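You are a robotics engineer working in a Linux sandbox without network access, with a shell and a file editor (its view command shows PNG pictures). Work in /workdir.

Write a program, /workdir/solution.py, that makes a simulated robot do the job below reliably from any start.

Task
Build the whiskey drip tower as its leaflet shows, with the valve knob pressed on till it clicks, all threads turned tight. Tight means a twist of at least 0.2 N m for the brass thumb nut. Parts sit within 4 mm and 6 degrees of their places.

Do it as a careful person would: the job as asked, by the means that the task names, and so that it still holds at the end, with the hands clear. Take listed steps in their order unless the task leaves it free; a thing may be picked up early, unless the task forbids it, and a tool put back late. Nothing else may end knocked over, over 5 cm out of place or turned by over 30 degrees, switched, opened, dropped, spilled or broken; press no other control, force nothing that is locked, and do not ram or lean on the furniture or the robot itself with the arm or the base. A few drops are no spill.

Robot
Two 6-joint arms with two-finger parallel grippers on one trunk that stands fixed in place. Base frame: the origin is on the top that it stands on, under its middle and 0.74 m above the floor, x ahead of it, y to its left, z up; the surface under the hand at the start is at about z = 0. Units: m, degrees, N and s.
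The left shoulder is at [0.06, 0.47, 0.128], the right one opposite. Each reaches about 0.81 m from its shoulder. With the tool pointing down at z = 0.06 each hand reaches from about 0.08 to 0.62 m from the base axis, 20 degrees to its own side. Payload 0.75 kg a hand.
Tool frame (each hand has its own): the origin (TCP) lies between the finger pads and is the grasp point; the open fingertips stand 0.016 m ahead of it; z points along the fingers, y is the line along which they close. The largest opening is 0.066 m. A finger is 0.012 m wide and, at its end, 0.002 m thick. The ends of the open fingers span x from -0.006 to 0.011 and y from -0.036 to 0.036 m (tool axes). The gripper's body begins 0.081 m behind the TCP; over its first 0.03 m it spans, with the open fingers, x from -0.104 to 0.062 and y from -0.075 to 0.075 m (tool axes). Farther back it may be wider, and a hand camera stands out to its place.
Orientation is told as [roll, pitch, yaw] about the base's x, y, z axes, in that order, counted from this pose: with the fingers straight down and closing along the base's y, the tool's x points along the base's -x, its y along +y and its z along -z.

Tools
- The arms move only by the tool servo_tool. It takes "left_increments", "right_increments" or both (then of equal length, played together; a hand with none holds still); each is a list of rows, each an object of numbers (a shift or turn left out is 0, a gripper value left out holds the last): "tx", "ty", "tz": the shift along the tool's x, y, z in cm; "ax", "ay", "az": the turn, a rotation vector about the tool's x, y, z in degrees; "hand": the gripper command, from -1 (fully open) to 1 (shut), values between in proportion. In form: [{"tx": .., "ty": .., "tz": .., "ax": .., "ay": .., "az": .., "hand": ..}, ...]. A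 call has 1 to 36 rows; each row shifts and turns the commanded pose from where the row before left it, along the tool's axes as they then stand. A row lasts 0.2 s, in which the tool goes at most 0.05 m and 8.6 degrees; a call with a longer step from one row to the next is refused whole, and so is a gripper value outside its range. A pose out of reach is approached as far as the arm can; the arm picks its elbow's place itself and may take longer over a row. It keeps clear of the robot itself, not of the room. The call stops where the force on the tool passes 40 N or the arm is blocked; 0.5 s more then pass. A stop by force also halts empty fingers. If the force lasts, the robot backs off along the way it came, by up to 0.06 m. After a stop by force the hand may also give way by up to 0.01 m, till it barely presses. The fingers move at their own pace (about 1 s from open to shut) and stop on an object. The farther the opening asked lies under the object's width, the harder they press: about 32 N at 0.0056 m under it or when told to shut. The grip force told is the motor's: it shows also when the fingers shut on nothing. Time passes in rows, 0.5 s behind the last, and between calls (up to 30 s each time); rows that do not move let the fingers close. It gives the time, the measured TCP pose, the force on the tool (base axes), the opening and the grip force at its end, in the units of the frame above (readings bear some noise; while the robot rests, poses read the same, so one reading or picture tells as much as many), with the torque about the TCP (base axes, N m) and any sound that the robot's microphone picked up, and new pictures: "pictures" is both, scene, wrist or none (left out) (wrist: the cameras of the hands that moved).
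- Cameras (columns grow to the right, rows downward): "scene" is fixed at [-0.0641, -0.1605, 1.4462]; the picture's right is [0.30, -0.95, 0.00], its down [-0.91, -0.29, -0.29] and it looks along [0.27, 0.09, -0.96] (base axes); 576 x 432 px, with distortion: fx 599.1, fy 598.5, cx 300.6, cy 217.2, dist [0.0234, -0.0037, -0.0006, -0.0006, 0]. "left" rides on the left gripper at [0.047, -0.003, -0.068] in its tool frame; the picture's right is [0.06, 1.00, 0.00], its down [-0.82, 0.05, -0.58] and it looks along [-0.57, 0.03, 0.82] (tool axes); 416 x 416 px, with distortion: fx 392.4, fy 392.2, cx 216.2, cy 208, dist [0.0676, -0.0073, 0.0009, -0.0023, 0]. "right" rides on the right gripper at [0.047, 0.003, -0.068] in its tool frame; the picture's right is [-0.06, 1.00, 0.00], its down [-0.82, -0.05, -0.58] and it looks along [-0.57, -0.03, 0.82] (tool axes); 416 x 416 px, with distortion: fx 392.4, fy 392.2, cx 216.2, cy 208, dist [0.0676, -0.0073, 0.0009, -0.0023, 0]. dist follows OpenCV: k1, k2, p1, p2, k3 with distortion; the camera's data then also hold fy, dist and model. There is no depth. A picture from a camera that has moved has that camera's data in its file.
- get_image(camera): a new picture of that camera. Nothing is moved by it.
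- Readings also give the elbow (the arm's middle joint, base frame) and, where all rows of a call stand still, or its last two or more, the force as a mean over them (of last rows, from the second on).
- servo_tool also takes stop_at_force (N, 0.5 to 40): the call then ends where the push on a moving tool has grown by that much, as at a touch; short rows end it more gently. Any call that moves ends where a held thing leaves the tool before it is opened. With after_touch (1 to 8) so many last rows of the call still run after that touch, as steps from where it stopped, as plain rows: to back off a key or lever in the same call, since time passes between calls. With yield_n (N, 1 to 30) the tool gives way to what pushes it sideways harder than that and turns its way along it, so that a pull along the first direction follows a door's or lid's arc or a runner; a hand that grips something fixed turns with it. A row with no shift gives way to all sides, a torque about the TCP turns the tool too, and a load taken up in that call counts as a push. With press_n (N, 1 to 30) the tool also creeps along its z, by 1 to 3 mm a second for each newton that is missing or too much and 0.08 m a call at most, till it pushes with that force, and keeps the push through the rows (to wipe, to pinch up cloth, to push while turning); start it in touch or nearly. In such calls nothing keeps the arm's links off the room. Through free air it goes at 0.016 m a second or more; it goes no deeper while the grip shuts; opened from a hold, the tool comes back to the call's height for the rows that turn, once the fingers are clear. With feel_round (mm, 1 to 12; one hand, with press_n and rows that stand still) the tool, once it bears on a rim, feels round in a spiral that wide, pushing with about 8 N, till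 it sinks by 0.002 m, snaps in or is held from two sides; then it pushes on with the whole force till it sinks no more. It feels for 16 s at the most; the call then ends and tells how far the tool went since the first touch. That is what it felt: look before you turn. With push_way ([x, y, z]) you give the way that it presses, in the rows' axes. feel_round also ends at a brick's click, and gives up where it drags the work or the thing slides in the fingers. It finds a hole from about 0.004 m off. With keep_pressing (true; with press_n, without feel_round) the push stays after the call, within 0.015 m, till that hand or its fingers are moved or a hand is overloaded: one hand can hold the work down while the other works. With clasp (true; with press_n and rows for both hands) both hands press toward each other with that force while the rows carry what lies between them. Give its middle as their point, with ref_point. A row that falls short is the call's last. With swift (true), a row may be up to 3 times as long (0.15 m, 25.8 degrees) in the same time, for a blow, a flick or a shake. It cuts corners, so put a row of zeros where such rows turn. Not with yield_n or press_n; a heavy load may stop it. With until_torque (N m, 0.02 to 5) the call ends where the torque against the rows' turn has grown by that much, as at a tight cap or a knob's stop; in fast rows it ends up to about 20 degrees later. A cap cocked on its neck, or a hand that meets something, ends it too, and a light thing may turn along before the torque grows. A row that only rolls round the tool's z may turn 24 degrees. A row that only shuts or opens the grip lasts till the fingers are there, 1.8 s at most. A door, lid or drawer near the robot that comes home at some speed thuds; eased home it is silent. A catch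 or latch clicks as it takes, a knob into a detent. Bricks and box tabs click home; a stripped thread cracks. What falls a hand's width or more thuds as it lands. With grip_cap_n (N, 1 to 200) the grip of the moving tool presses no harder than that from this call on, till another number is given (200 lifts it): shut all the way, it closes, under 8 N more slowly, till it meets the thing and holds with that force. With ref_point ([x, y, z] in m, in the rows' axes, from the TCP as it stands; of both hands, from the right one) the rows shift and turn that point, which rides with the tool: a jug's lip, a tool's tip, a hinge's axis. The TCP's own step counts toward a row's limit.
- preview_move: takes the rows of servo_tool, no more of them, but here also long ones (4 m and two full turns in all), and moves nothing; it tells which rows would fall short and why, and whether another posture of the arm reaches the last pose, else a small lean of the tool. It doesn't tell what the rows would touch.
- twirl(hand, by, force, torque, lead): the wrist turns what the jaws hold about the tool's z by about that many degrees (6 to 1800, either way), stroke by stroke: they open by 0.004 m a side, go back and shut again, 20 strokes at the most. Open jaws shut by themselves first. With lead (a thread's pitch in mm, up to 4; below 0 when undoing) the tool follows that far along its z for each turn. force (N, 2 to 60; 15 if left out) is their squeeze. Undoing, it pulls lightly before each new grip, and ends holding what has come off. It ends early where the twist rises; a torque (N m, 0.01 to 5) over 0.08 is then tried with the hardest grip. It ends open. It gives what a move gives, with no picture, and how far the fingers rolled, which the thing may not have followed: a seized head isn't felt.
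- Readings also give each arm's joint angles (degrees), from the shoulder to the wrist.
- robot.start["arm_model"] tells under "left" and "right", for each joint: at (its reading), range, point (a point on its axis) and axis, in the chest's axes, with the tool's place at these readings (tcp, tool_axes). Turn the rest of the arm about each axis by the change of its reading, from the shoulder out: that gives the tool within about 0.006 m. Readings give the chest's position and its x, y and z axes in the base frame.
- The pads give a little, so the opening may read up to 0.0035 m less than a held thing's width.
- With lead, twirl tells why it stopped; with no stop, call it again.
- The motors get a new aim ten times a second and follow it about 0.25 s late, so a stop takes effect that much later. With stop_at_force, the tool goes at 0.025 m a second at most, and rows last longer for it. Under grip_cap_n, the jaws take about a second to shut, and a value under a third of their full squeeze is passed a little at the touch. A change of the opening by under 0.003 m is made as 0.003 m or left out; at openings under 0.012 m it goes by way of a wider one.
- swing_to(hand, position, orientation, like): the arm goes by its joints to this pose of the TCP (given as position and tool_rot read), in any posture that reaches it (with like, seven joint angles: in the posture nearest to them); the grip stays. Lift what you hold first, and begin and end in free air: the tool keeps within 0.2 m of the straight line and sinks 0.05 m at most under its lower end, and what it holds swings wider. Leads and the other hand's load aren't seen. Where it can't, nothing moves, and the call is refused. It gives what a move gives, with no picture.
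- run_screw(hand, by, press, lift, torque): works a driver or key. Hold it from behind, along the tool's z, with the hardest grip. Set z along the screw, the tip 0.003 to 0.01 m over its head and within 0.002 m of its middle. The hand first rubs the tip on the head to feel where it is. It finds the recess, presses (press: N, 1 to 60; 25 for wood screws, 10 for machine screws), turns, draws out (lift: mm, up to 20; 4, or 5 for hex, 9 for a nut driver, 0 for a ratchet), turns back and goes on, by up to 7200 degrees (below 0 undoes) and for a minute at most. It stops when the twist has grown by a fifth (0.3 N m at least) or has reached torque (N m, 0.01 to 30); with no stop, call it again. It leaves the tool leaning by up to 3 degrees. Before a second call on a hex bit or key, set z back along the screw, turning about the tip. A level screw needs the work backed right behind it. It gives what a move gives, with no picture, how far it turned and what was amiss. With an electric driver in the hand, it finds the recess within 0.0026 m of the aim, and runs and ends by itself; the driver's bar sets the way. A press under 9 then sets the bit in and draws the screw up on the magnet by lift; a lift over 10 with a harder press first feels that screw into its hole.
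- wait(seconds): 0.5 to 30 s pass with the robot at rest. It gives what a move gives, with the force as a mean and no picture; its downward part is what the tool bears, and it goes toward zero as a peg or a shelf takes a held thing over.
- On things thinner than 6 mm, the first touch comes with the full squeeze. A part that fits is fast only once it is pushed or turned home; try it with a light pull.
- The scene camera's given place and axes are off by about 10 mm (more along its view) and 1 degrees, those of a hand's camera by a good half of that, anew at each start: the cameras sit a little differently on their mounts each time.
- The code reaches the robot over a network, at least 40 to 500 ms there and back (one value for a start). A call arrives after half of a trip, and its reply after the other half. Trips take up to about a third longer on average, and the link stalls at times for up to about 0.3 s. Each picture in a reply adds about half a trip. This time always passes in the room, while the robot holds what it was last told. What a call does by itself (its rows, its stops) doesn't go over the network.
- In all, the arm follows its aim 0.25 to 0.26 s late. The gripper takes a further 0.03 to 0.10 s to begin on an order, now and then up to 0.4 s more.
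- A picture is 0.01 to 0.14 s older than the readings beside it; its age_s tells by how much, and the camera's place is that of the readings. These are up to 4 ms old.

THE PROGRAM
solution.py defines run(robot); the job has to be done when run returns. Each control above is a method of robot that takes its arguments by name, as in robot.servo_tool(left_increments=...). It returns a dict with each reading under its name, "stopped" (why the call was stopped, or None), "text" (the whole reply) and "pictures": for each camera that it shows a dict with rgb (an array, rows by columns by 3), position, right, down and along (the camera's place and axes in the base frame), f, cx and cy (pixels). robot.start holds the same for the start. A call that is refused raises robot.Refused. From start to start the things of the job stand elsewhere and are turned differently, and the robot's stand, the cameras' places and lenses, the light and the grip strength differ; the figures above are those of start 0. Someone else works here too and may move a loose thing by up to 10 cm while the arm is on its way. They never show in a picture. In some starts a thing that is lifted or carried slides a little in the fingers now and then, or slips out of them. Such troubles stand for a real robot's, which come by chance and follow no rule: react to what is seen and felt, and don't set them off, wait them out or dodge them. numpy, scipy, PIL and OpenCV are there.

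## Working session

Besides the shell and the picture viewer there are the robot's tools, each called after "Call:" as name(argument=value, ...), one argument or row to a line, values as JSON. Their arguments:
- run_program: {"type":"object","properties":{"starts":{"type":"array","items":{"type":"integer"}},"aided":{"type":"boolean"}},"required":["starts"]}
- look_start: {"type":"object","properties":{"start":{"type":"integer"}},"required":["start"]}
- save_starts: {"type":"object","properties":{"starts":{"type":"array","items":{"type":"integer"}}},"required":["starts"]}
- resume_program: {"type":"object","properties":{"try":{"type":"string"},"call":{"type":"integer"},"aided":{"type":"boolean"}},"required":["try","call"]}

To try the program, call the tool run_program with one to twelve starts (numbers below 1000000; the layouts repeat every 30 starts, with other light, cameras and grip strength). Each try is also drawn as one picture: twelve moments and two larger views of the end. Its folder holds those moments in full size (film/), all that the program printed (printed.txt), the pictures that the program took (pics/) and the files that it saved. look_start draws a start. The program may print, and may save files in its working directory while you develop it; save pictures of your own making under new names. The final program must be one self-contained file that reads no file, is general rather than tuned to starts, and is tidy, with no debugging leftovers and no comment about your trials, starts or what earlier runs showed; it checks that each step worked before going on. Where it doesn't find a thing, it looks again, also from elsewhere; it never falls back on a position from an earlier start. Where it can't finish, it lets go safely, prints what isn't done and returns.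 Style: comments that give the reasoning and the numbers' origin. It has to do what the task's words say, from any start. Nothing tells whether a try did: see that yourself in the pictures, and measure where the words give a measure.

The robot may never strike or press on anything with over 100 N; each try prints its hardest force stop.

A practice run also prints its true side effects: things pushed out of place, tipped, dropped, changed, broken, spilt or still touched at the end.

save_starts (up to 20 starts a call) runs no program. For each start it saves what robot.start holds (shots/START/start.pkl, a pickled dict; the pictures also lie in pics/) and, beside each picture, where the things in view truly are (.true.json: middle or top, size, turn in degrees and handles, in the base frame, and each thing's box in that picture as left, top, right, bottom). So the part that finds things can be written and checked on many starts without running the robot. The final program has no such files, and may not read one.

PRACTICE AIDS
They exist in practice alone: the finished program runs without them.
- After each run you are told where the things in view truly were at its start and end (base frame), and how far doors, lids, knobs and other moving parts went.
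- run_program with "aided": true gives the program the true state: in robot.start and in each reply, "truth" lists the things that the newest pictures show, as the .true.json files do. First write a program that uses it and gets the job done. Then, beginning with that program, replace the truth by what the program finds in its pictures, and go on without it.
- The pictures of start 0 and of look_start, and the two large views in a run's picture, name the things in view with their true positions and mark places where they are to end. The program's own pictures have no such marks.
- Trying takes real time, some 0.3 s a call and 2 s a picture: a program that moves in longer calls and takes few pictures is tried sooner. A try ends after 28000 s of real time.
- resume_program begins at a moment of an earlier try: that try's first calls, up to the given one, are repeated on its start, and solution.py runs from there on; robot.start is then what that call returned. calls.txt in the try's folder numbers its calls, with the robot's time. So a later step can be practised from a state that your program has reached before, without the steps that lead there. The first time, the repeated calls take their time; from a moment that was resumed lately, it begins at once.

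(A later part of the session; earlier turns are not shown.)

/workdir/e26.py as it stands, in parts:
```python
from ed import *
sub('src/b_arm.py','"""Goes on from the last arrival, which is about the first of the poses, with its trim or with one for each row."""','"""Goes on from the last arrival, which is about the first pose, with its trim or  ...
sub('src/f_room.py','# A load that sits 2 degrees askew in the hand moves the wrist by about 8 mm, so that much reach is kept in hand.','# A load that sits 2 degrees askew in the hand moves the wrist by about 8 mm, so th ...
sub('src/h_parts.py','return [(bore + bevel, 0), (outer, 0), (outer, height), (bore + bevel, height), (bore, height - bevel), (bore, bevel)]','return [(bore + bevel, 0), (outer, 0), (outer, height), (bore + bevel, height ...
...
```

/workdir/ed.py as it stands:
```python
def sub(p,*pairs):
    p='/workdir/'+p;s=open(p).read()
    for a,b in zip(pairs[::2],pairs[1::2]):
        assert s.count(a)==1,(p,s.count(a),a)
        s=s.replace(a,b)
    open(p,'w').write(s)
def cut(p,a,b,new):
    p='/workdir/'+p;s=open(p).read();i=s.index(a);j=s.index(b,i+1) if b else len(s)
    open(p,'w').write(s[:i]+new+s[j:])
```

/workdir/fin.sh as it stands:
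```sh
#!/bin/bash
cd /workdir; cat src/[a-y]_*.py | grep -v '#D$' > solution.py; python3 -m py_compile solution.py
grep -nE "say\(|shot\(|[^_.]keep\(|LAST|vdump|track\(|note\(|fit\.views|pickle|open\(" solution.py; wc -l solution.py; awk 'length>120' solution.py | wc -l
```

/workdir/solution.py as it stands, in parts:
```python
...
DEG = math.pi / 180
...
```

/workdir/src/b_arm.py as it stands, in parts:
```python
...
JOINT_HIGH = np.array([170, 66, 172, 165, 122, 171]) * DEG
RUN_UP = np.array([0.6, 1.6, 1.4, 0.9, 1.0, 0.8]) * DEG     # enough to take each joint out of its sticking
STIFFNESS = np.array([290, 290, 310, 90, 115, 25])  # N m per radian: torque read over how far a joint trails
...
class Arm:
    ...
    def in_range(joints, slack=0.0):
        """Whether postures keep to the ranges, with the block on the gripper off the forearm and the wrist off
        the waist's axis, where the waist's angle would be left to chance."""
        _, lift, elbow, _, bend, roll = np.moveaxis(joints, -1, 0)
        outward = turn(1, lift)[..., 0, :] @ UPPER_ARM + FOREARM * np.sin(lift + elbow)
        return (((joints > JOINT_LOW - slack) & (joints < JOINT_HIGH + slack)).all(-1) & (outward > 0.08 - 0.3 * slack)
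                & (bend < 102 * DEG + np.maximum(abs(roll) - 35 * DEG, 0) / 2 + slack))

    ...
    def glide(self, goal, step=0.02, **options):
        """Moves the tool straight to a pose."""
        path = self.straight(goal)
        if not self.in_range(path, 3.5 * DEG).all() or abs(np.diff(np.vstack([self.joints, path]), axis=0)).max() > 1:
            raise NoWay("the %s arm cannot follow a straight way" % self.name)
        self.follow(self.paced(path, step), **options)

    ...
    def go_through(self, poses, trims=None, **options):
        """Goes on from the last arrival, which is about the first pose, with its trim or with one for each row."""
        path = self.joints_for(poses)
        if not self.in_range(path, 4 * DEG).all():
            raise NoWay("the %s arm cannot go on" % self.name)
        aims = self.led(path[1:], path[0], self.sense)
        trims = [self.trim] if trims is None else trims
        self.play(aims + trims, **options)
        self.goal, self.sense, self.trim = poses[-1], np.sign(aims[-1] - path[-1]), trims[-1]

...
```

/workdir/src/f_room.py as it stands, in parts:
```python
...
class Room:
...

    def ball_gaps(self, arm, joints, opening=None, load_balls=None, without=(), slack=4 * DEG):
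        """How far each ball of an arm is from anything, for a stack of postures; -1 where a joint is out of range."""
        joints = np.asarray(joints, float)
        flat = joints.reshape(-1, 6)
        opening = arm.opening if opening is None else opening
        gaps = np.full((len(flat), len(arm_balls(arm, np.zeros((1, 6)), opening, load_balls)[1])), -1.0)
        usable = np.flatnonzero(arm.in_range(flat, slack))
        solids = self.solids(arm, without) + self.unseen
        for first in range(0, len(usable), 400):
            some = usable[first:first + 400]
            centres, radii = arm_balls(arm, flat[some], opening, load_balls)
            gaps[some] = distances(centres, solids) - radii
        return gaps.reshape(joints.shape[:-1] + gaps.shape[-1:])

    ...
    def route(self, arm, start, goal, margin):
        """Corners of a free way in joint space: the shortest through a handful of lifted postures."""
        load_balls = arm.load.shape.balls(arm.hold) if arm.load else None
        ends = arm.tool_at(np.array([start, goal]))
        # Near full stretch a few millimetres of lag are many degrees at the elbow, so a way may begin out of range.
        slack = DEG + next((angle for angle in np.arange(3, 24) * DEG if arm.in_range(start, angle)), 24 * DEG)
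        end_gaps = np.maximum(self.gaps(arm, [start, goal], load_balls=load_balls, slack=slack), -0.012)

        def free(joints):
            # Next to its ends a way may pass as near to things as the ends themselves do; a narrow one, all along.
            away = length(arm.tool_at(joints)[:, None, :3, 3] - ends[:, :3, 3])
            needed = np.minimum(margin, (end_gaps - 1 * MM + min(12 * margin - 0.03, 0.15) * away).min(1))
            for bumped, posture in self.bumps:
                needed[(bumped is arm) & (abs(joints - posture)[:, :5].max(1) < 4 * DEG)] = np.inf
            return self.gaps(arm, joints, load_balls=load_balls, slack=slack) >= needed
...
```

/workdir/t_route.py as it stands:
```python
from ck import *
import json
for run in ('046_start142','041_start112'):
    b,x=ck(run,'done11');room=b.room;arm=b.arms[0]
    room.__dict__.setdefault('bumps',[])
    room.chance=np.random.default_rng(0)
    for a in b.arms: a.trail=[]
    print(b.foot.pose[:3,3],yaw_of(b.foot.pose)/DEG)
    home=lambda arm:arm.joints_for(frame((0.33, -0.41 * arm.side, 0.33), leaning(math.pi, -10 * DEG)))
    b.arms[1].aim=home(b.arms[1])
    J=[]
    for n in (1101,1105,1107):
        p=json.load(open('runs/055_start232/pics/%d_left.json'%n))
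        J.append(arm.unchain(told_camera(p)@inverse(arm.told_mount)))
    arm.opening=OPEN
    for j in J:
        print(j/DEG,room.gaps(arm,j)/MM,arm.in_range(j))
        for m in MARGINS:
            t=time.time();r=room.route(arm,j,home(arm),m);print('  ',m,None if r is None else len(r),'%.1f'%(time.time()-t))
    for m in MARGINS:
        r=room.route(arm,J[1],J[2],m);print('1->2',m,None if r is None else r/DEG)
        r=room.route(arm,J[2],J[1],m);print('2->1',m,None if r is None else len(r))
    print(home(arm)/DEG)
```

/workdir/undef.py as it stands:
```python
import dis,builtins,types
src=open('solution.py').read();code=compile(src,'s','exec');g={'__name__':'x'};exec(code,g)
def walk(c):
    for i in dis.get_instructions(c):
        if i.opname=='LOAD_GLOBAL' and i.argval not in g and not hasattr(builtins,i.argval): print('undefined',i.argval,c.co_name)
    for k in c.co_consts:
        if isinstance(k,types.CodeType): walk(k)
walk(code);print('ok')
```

```bash
cd /workdir; for d in runs/055_start*; do echo $d $(tail -1 $d/calls.txt | cut -d' ' -f1-2) : $(grep wait $d/calls.txt | cut -d' ' -f2); done; cat sheet.py; cat src/n_act.py
```

```text
runs/055_start226 1704 3239.7 : 3234.9
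runs/055_start230 1665 3595.5 : 3591.1
runs/055_start232 1055 2088.7 : 2061.5 2064.2 2066.8 2069.5 2072.1 2074.8 2077.4 2080.2 2083.0 2085.7
runs/055_start234 1635 3413.0 : 3219.0 3408.2
runs/055_start235 1865 3536.4 : 1205.3 1288.5 3531.4
runs/055_start236 1685 3156.0 : 249.6 3151.7
runs/055_start237 1673 3528.6 : 3524.2
runs/055_start238 1623 3030.8 : 3026.6
runs/055_start239 1706 3210.6 : 1315.4 3206.6
runs/055_start243 1634 3232.9 : 3228.9
# sheet.py run t0 t1 [size] [cols]: the program's own pictures between two robot times
import sys,glob,cv2,numpy as np,os
r=sorted(glob.glob('/workdir/runs/%s*'%sys.argv[1]))[-1];t0,t1=map(float,sys.argv[2:4]);s=int(sys.argv[4]) if len(sys.argv)>4 else 208;cols=int(sys.argv[5]) if len(sys.argv)>5 else 8
calls=[(int(l.split()[0]),float(l.split()[1])) for l in open(r+'/calls.txt') if 'get_image' in l]
fs=sorted(glob.glob(r+'/pics/*.png'),key=lambda f:int(os.path.basename(f).split('_')[0]))
print(len(calls),len(fs))
ims=[]
for f,(n,t) in zip(fs[-len(calls):],calls):
    if t0<=t<=t1:
        im=cv2.resize(cv2.imread(f),(s,s),interpolation=cv2.INTER_AREA);cv2.putText(im,'c%d %.0fs %s'%(n,t,os.path.basename(f)[:-4]),(2,12),0,.38,(0,255,255),1);ims.append(im)
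ims+=[ims[0]*0]*(-len(ims)%cols)
cv2.imwrite('/workdir/v/a.png',np.vstack([np.hstack(ims[i:i+cols]) for i in range(0,len(ims),cols)]));print(len(ims))


# ---------------------------------------------------------------- taking and fitting parts

HOVER = 12 * MM     # how far over the first possible touch a part is lined up
# Where a load is offered, one try after the other: x and y in mm, and a turn in degrees for a deck.
# The tightest fits take it within about 0.8 mm, and pictures tell their place about as well.
OFFERS = [(0, 0, 0), (1, 0, 0.4), (-0.5, 0.9, -0.4), (-0.5, -0.9, 0.4),
          (0, 0, 0), (0.6, 1, 0.4), (-1.2, 0, -0.4), (0.6, -1, -0.4)]
RUB = 1.6 * MM
# The parts that may sit tight, and after how many offers they are pushed; the spreader often binds on its stem.
PUSHED_FROM = {SPREADER: 0, KNOB: 2, LID: 3}
COLLAR = 8.5 * MM   # how far over their seats the collars of jar and tank meet the rim of a deck's hole or a stand


class Step:
    """Where a part goes: on or into `onto`, at `spot` and `height` (mm, the foot's axes).

    `gates` are the heights at which its underside has to get past an edge, and above `clear` it is in the open.
    """

    def __init__(self, shape, onto, spot, height, gates, clear=None):
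        self.shape, self.onto, self.spot = shape, onto, np.array([*spot, height]) * MM
        self.gates = [(gate - height) * MM for gate in gates]
        self.clear = ((clear or gates[0]) - height) * MM


class Fitter(Planner):
    def __init__(self, robot):
        super().__init__(robot)
        self.placed = {}    # for each step, the part that was put there

    def fitted(self, shape):
        """The highest part of a shape in the tower."""
        return max((part for part in self.room.parts if part.shape is shape and part.fitted),
                   key=lambda part: part.pose[2, 3])

    def pick(self, plan):
        """Grips a part. Tells whether it did; it does not if the part no longer lies as was planned for."""
        arm, part, grasp, planned = plan.arm, plan.part, plan.grasp, plan.part.pose

        def shifted():
            return length(carry(part.pose - planned, [(0, 0, 0), (0, 0, 0.06)])).max()

        def best_tool():
            # A grasp at the edge of what can be done is kept if the part is within a picture's error of where it was.
            for pose in (part.pose, planned) if shifted() < 3 * MM else (part.pose,):
                tools, cost = self.pick_costs(arm, part, pose, [grasp])
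                if np.isfinite(cost.min()):
                    return tools[0, cost.argmin()]
            raise NoWay("the grasp chosen does not suit the %s as it lies" % part.shape.name)

        def as_planned(view):
            views.append(view)
            self.refit(part, views)
            if part.astray or part.pose[:3, 2] @ planned[:3, 2] < math.cos(25 * DEG):
                self.study(part, views[-1:])
                if not part.astray and shifted() < 5 * MM:
                    raise NoWay("the %s does not show from where the plan has the hand" % part.shape.name)
                return False
            return True

        # The first look is from some 45 degrees off the one that the hand will have just before it takes the part.
        sight = (best_tool() @ arm.mount)[:3, 2]
        arm.grip(OPEN)
        first = self.look_at(arm, part.middle, (0.18, 0.24) if part.shape.round else (0.26, 0.32), (40, 55, 75),
                             without=[part], prefer=lambda _, sights: 3 * (sights @ sight - 0.7) ** 2)
        views = []
        if first and not as_planned(first):
            return False
        aimed = best_tool()
        arm.grip(grasp.opening)
        self.room.travel(arm, arm.joints_for(aimed @ frame((0, 0, -RUN_IN))))
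        if not as_planned(arm.look()):
            return False
        tool = self.tool_on(part.shape, part.pose, grasp.tool, aimed)
        relative = inverse(part.pose) @ tool
        arm.arrive(tool @ frame((0, 0, -0.028)), tool[:3, 2])
        # From here until it is in the hand, a trouble may well have pushed the part.
        part.astray = True
        arm.go_on(tool, stop_at_force=25)
        if length(arm.tool[:3, 3] - tool[:3, 3]) > 3.5 * MM:
            arm.arrive(tool, tool[:3, 2], 1.2 * MM)
        if length(arm.tool[:3, 3] - tool[:3, 3]) > 6 * MM:
            raise Trouble("the hand does not get to the %s" % part.shape.name)
        arm.grip(0)
        say('   gripped %.1f' % (arm.width / MM), arm.link.reading[arm.name + '_grip_force'], (arm.tool[:3, 3] - tool[:3, 3]) / MM) #D
        # The pads bring the part to their middle, and square to them.
        middle = carry(inverse(relative), (0, 0, 0.01))
        slide = (carry(inverse(arm.tool) @ part.pose, middle) - carry(inverse(relative), middle)) * (1, 0, 1)
        arm.load, arm.grasp, arm.hold = part, grasp, frame(slide) @ inverse(relative)
        part.astray = part.studied = False
        if not arm.holding:
            raise Trouble("the fingers did not close on the %s as they should" % part.shape.name)
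        return True

    def find_load(self, arm, own, others=()):
        """Finds how the load sits, and tells whether it shows well; it may have slid down between the pads, swung
        about their axis or got cocked. The hand's own picture tells little of a turn, so that is left to the others."""
        shape, grip = arm.load.shape, own.tool @ frame((0, 0, 0.01))
        down = unit(own.tool[2, 1] * own.tool[:3, 1] - UP) @ own.tool[:3, :3]

        def tried(move, shift, swing, cock, blur):
            pose = grip @ move @ inverse(grip) @ own.tool @ arm.hold
            twist = np.array([cock, swing if others else 0.4, cock]) * DEG
            return fit([Guess(shape, pose, (shift, 0.8 * MM, shift), twist, own.tool[:3, :3],
                              self.hiding(arm.load) if others else (), (grip[:3, 3], 1))],
                       [own, *others], blur, [0] + [2 * MM] * len(others))[0]

        # The load is taken to have moved far only if that fits clearly better.
        best = tried(np.eye(4), 1 * MM, 2, 1, (0, 3, 1.5, 0.8))
        kept = best.score
        slides = [frame(slide * down) for slide in np.arange(0, 0.06 if shape in SLENDER else MM, 8 * MM)]
        swings = [frame(rotation=turn(1, swing * DEG)) for swing in range(-75, 76, 10) if others]
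        cocks = [nudge(np.r_[0, 0, 0, spin] * DEG) for spin in itertools.product((-12, 0, 12), repeat=3) if others]
        for moves, cock in ((slides, 1), (swings, 1), (cocks, 4)):
            for move in moves:
                guess = tried(move, 3 * MM, 5, cock, (0, 6, 3, 1.5, 0.8))
                if (guess.score > max(best.score, kept + 0.04 + 0.02 * cock) and guess.shows(0.5)
                        and distances(grip[None, :3, 3], shape.solids(guess.pose)) < 6 * MM):
                    best = guess
            if best.shows(0.8):
                break
        change = inverse(own.tool) @ best.pose @ inverse(arm.hold) #D
        say('   in hand', carry(change, (0, 0, 0.01)) / MM - (0, 0, 10), rotation_vector(change[:3, :3]) / DEG, 'score %.2f %.2f' % (kept, best.score), len(others)) #D
        shot('hand', fit.views, [best], grip[:3, 3]) #D
        if best.shows(0.4):
            arm.hold = inverse(own.tool) @ best.pose
        return best.shows(0.6)

    def in_hand(self, arm, closely=False):
        """Checks the load in the hand's own picture and, if asked to or if that leaves a doubt, from the side."""
        if not arm.holding:
            raise Trouble("the %s has left the hand" % arm.load.shape.name)
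        if closely or not self.find_load(arm, arm.look()):
            other = self.other(arm)
            others = self.watch(other, carry(arm.tool @ arm.hold, arm.load.shape.middle), [arm.load], (0.2, 0.25))
            self.park(other)
            self.find_load(arm, arm.look(), others)

    @staticmethod
    def tool_on(shape, pose, relative, near):
        """The tool's pose with a part at `pose`; about a round part it is turned to stand about as in `near`."""
        if shape.round:
            rest = inverse(pose) @ near @ inverse(relative)
            pose = pose @ turn_pose(math.atan2(rest[1, 0] - rest[0, 1], rest[0, 0] + rest[1, 1]))
        return pose @ relative

    def tool_over(self, arm, seat, near):
        return self.tool_on(arm.load.shape, seat, inverse(arm.hold), near)

    def bring(self, arm, place, closely=False):
        """Carries the load to above a place; gives the tool's pose with it there."""
        for last in (False, True):
            near, cost = self.best_tool(arm, place)
            if not np.isfinite(cost):
                raise NoWay("the %s cannot be put there as it is held" % arm.load.shape.name)
            above = raised(near, place.entry + 0.026)
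            if length((above - arm.tool)[:3, 3]) > 0.02 or abs(arm.joints_for(above) - arm.joints).max() > 12 * DEG:
                self.room.travel(arm, arm.joints_for(above))
            if not last:
                self.in_hand(arm, closely)
        return near

    def measure(self, arm, step):
        """Finds the load and what it goes onto in the same pictures.

        Gives the seat as this arm finds it, or None if the load is not in the hand as was thought.
        """
        onto, load, other = self.fitted(step.onto), arm.load, self.other(arm)
        for last in (False, True):
            seat = self.seat_of(step)
            point = seat[:3, 3] + step.clear * UP
            others = self.watch(other, point + 0.008 * UP, [load],
                                (0.16, 0.2, 0.25) if load.shape.round else (0.22, 0.28))
            own = arm.look()
            held = Guess(load.shape, own.tool @ arm.hold, 1.5 * MM, 2 * DEG, hiding=self.hiding(load))
            cover = [] if load.shape.glassy else load.shape.solids(held.pose)
            target = Guess(onto.shape, onto.pose, (1.5 * MM, 1.5 * MM, 0.8 * MM), (0.2 * DEG, 0.2 * DEG, 0.5 * DEG),
                           hiding=self.hiding(onto) + cover, focus=(point, 0.045 if load.shape.round else 0.1))
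            fit([held, target], [own] + others, slack=[0] + [2 * MM] * len(others))
            found = target.pose @ inverse(onto.pose) @ seat
            shift = carry(found, step.clear * UP) - point
            say('   measure: load-entry', (held.pose[:3, 3] - point - shift) / MM, 'tilt', held.pose[:2, 2] / DEG, 'seat moved', shift / MM, 'scores %.2f %.2f' % (held.score, target.score), [round(yaw_of(v.pose[:, [2, 0, 1]]) / DEG) for v in [own] + others], '' if load.shape.round else 'yaw %.2f' % (wrap(yaw_of(held.pose) - yaw_of(found)) / DEG)) #D
            shot('measure', fit.views, [held, target], point) #D
            # A slender load that has slid along itself still shows a good half of its edges where they were.
            hold, sure = inverse(own.tool) @ held.pose, held.shows(0.85 if load.shape in SLENDER else 0.6)
            if not sure:
                self.find_load(arm, own, others)
                sure = held.shows(0.6) and length((arm.hold - hold)[:3, 3]) < 5 * MM
            if sure:
                arm.hold = hold
            if last or target.shows(0.66) and length(shift[:2]) < 2.8 * MM:
                break
            self.find_tower(other)
        self.park(other)
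        if not target.shows(0.4) and onto is not self.foot:
            onto.fitted, onto.astray = False, True
            raise Trouble("the %s does not show in its place" % onto.shape.name)
        if not sure:
            return None
        # What it goes onto may lean a little, but the load is offered upright.
        return frame(seat[:3, 3] + shift, turn(2, yaw_of(found))) if target.shows(0.4) else seat

    def height_over(self, arm, seat):
        return (arm.tool @ arm.hold)[2, 3] - seat[2, 3]

    def line_up(self, arm, step, place):
        """Brings the load over its place; gives the seat as this arm finds it, or None if the load has slid."""
        near = self.bring(arm, place)
        arm.arrive(raised(self.tool_over(arm, place.pose, near), step.clear + HOVER), -UP, 1.5 * MM)
        seat = self.measure(arm, step)
        if seat is not None and step.clear > step.gates[0]:
            arm.glide(raised(self.tool_over(arm, seat, near), step.clear + HOVER))
        return seat

    def push(self, arm, seat, until, most):
        """Pushes a tight load down, with 4 N more each time that it hardly gives, until it clicks or is `until` over
        its seat."""
        force, line = 4, raised(arm.tool, -self.height_over(arm, seat))
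        while force <= most and (height := self.height_over(arm, seat)) > until and not self.link.clicked:
            arm.bear_down(force, raised(line, height))
            say('      bear', force, ((arm.tool @ arm.hold)[:3, 3] - seat[:3, 3]) / MM, 'tilt %.1f' % (tilt_of(arm.tool @ arm.hold) / DEG), 'F', arm.force) #D
            if self.height_over(arm, seat) > height - 1.2 * MM:
                force += 4
        arm.bear_down(0, arm.tool)

    def pass_gate(self, arm, seat, gate, guided):
        """Takes the load down past a height at which it may land on an edge; tells whether it got past.

        It is aimed only 8 mm lower, which the soft arm makes a push of 5 to 12 N. After a miss it is rubbed round
        a small circle, pushed if it may be a tight fit, and then offered again at other spots.
        """
        near, past = arm.tool, max(gate - 4 * MM, 3 * MM)
        for count, (x, y, yaw) in enumerate(OFFERS if guided else OFFERS[:4]):
            line = self.tool_over(arm, frame((x * MM, y * MM, 0)) @ seat @ turn_pose(yaw * DEG), near)
            if guided:
                arm.edge_down(raised(line, gate + 2.5 * MM))
            else:
                arm.arrive(raised(line, gate + 4 * MM), -UP)
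            under = raised(line, max(gate - 8 * MM, -1 * MM))
            arm.go_on(under, 2.5 * MM)
            if self.height_over(arm, seat) > past:
                self.shaken = True
                circle = turn(2, np.arange(15) * 30 * DEG)[..., 0] * RUB
                arm.go_through(np.array([under, *frame(circle) @ under, under]))
                say('      rub', arm.miss(under) / MM, 'F', arm.force) #D
            if self.height_over(arm, seat) > past and gate < 0.02 and count >= PUSHED_FROM.get(arm.load.shape, np.inf):
                self.push(arm, seat, past, 16 if count == 0 else 24)
            if self.height_over(arm, seat) < past:
                return True
            say('    gate %.1f missed, height %.1f' % (gate / MM, self.height_over(arm, seat) / MM)) #D
        return False

    def lift_off(self, arm, step):
        """Takes a load straight up until it is in the open."""
        arm.glide(raised(arm.tool, max(step.clear + 0.02 - self.height_over(arm, self.seat_of(step)), 0.01)))

    def lower(self, arm, seat, fall):
        """Takes a guided load down to `fall` over its seat, in pieces, so that a jam is noticed before it is forced;
        tells whether it got there."""
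        def left():
            return self.height_over(arm, seat) - fall

        def freed():
            # A load that has slid down in the fingers is there sooner than was thought.
            self.in_hand(arm)
            return left() < 3.5 * MM or self.pass_gate(arm, seat, left() + fall, True)

        jams = 0
        while (before := left()) > 6 * MM:
            arm.go_on(raised(arm.goal, -min(before - 2 * MM, 0.012)))
            if left() > 6 * MM and (left() > before - 3 * MM or arm.miss(arm.goal)[2] < -6 * MM):
                jams += 1
                if jams > 3 or not freed():
                    return False
        for force in () if fall else (4, 8):
            arm.press(-UP, force)
            if left() < 2.5 * MM or not freed():
                break
        say('   lowered to %.1f' % (left() / MM)) #D
        return left() < (6 * MM if fall else 3.5 * MM)

    def withdraw(self, arm):
        """Takes an empty hand away from what is between or next to its fingers, in straight pieces, into the open."""
        for _ in range(4):
            tool = arm.tool
            back = -unit(tool[:3, 2] * (1, 1, 0))
            ways = (-tool[:3, 2], UP, UP - tool[:3, 2], back, back + 0.3 * UP)
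            goals = [frame(0.04 * unit(way)) @ tool for way in ways]
            gaps = [self.room.gaps(arm, arm.joints_for(between(tool, goal, 5 * MM, DEG)[1:])) for goal in goals]
            best = np.argmax([gap.min() + 0.1 * gap.mean() for gap in gaps])
            if gaps[best][-1] < self.room.gaps(arm, arm.joints) or gaps[best].min() < -0.5:
                return
            arm.glide(goals[best], 0.012)
            if gaps[best][-1] > 0.018:
                return

    def clear_away(self):
        for arm in self.arms:
            if self.room.gaps(arm, arm.joints) < 0.015:
                self.withdraw(arm)
            self.park(arm)

    def release(self, arm):
        """Opens the fingers so that they are as far from the load as from anything else."""
        part, plays = arm.load, np.array([8, 13, 18, 26]) * MM
        part.pose = arm.tool @ arm.hold
        openings = np.minimum(arm.grasp.width + plays, OPEN)
        room = [min(self.room.gaps(arm, arm.joints, opening=opening, without=[part]), (opening - arm.grasp.width) / 2)
                + 0.05 * opening for opening in openings]
        arm.grip(openings[np.argmax(room)] if part.shape.round else openings[1])
        arm.load = None
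        return part

    def put_down(self, arm, place):
        # A slender part topples unless it is truly upright, which only a view from the side tells.
        shape = arm.load.shape
        goal = self.tool_over(arm, place.pose, self.bring(arm, place, shape in (*SLENDER, JAR, TANK)))
        arm.arrive(raised(goal, place.entry + 6 * MM), -UP, 1.2 * MM)
        if place.entry:
            self.pass_gate(arm, place.pose, COLLAR, False)
        else:
            arm.go_on(raised(goal, 1 * MM))
        arm.press(-UP, 2)
        part = self.release(arm)
        part.astray = True
        self.withdraw(arm)
        self.refit(part, [arm.look()])

    def inspect(self, step, part, arm, seat=None):
        """Whether pictures show a part on its seat, to 3 mm and 4 degrees; if so it counts as fitted.

        If the arm has just measured the seat, one picture from where it stands may do.
        """
        views = [arm.look()] if seat is not None else []
        for closely in (False, True) if views else (True,):
            if closely:
                seat = self.seat_of(step)
                views += self.watch(arm, carry(seat, part.shape.height * UP), [part], (0.16, 0.22, 0.28), (20, 35, 55))
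            guess = fit([Guess(part.shape, seat, 2 * MM, 2 * DEG, hiding=self.hiding(part))], views)[0]
            off = carry(guess.pose, part.shape.middle) - carry(seat, part.shape.middle)
            say('   inspect', off / MM, 'tilt %.1f score %.2f' % (tilt_of(guess.pose) / DEG, guess.score)) #D
            shot('inspect', views, [guess]) #D
            # At the right height and upright, a part can only be on its seat, so sideways it is allowed the error
            # of the tower's own place as well.
            if (guess.shows(0.66) and guess.shows(0.58 if part.shape is FLASK else 0.25, views)
                    and length(off * ((0.5, 0.5, 1) if closely else 1)) < 3 * MM and tilt_of(guess.pose) < 4 * DEG):
                part.pose, part.fitted, part.astray = self.seat_of(step), True, False
                self.placed[step] = part
                return True
        return False
```

```bash
cd /workdir; python3 - <<'E'
from ed import sub
sub('src/b_arm.py',
'''RUN_UP = np.array(''','''OVERRUN = 4 * DEG       # how far past its range a joint may be on its way
RUN_UP = np.array(''',
'''self.in_range(path, 3.5 * DEG).all()''','''self.in_range(path, OVERRUN).all()''',
'''self.in_range(path, 4 * DEG).all()''','''self.in_range(path, OVERRUN).all()''')
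sub('src/f_room.py','slack=4 * DEG):','slack=OVERRUN):',
'''        slack = DEG + next((angle for angle in np.arange(3, 24) * DEG if arm.in_range(start, angle)), 24 * DEG)
''','''        slack = OVERRUN
        while slack < 25 * DEG and not arm.in_range(start, slack - DEG):
            slack += DEG
''')
E
python3 t_route.py | tail -14 | head -6; ./fin.sh && python3 undef.py && python3 chk.py | tail -2; diff solution.py sol_055.py; cp solution.py sol_056.py; rm -rf src_bak11; cp -r src src_bak11
```

```text
[  45.08   56.54   17.15   20.89  113.8  -108.62] -1000.0 False
   0.022 1 0.0
   0.011 1 0.0
   0.006 1 0.0
   0.003 1 0.0
1->2 0.022 None
2838 solution.py
0
ok
unused []
lines 2838 long 0
133d132
< OVERRUN = 4 * DEG       # how far past its range a joint may be on its way
303c302
<         if not self.in_range(path, OVERRUN).all() or abs(np.diff(np.vstack([self.joints, path]), axis=0)).max() > 1:
---
>         if not self.in_range(path, 3.5 * DEG).all() or abs(np.diff(np.vstack([self.joints, path]), axis=0)).max() > 1:
349c348
<         if not self.in_range(path, OVERRUN).all():
---
>         if not self.in_range(path, 4 * DEG).all():
747d745
<         self.chance = np.random.default_rng(0)      # for detours; a search that is repeated tries other ones
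771c769
<     def ball_gaps(self, arm, joints, opening=None, load_balls=None, without=(), slack=OVERRUN):
---
>     def ball_gaps(self, arm, joints, opening=None, load_balls=None, without=()):
777c775
<         usable = np.flatnonzero(arm.in_range(flat, slack))
---
>         usable = np.flatnonzero(arm.in_range(flat, 4 * DEG))
808,812c806
<         # Near full stretch a few millimetres of lag are many degrees at the elbow, so a way may begin out of range.
<         slack = OVERRUN
<         while slack < 25 * DEG and not arm.in_range(start, slack - DEG):
<             slack += DEG
<         end_gaps = np.maximum(self.gaps(arm, [start, goal], load_balls=load_balls, slack=slack), -0.012)
---
>         end_gaps = np.maximum(self.gaps(arm, [start, goal], load_balls=load_balls), -0.012)
820c814
<             return self.gaps(arm, joints, load_balls=load_balls, slack=slack) >= needed
---
>             return self.gaps(arm, joints, load_balls=load_balls) >= needed
826a821
>         chance = np.random.default_rng(0)
854c849
<             extra = start + self.chance.random((60, 1)) * (goal - start) + self.chance.normal(size=(60, 6)) * 0.45
---
>             extra = start + chance.random((60, 1)) * (goal - start) + chance.normal(size=(60, 6)) * 0.45
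```

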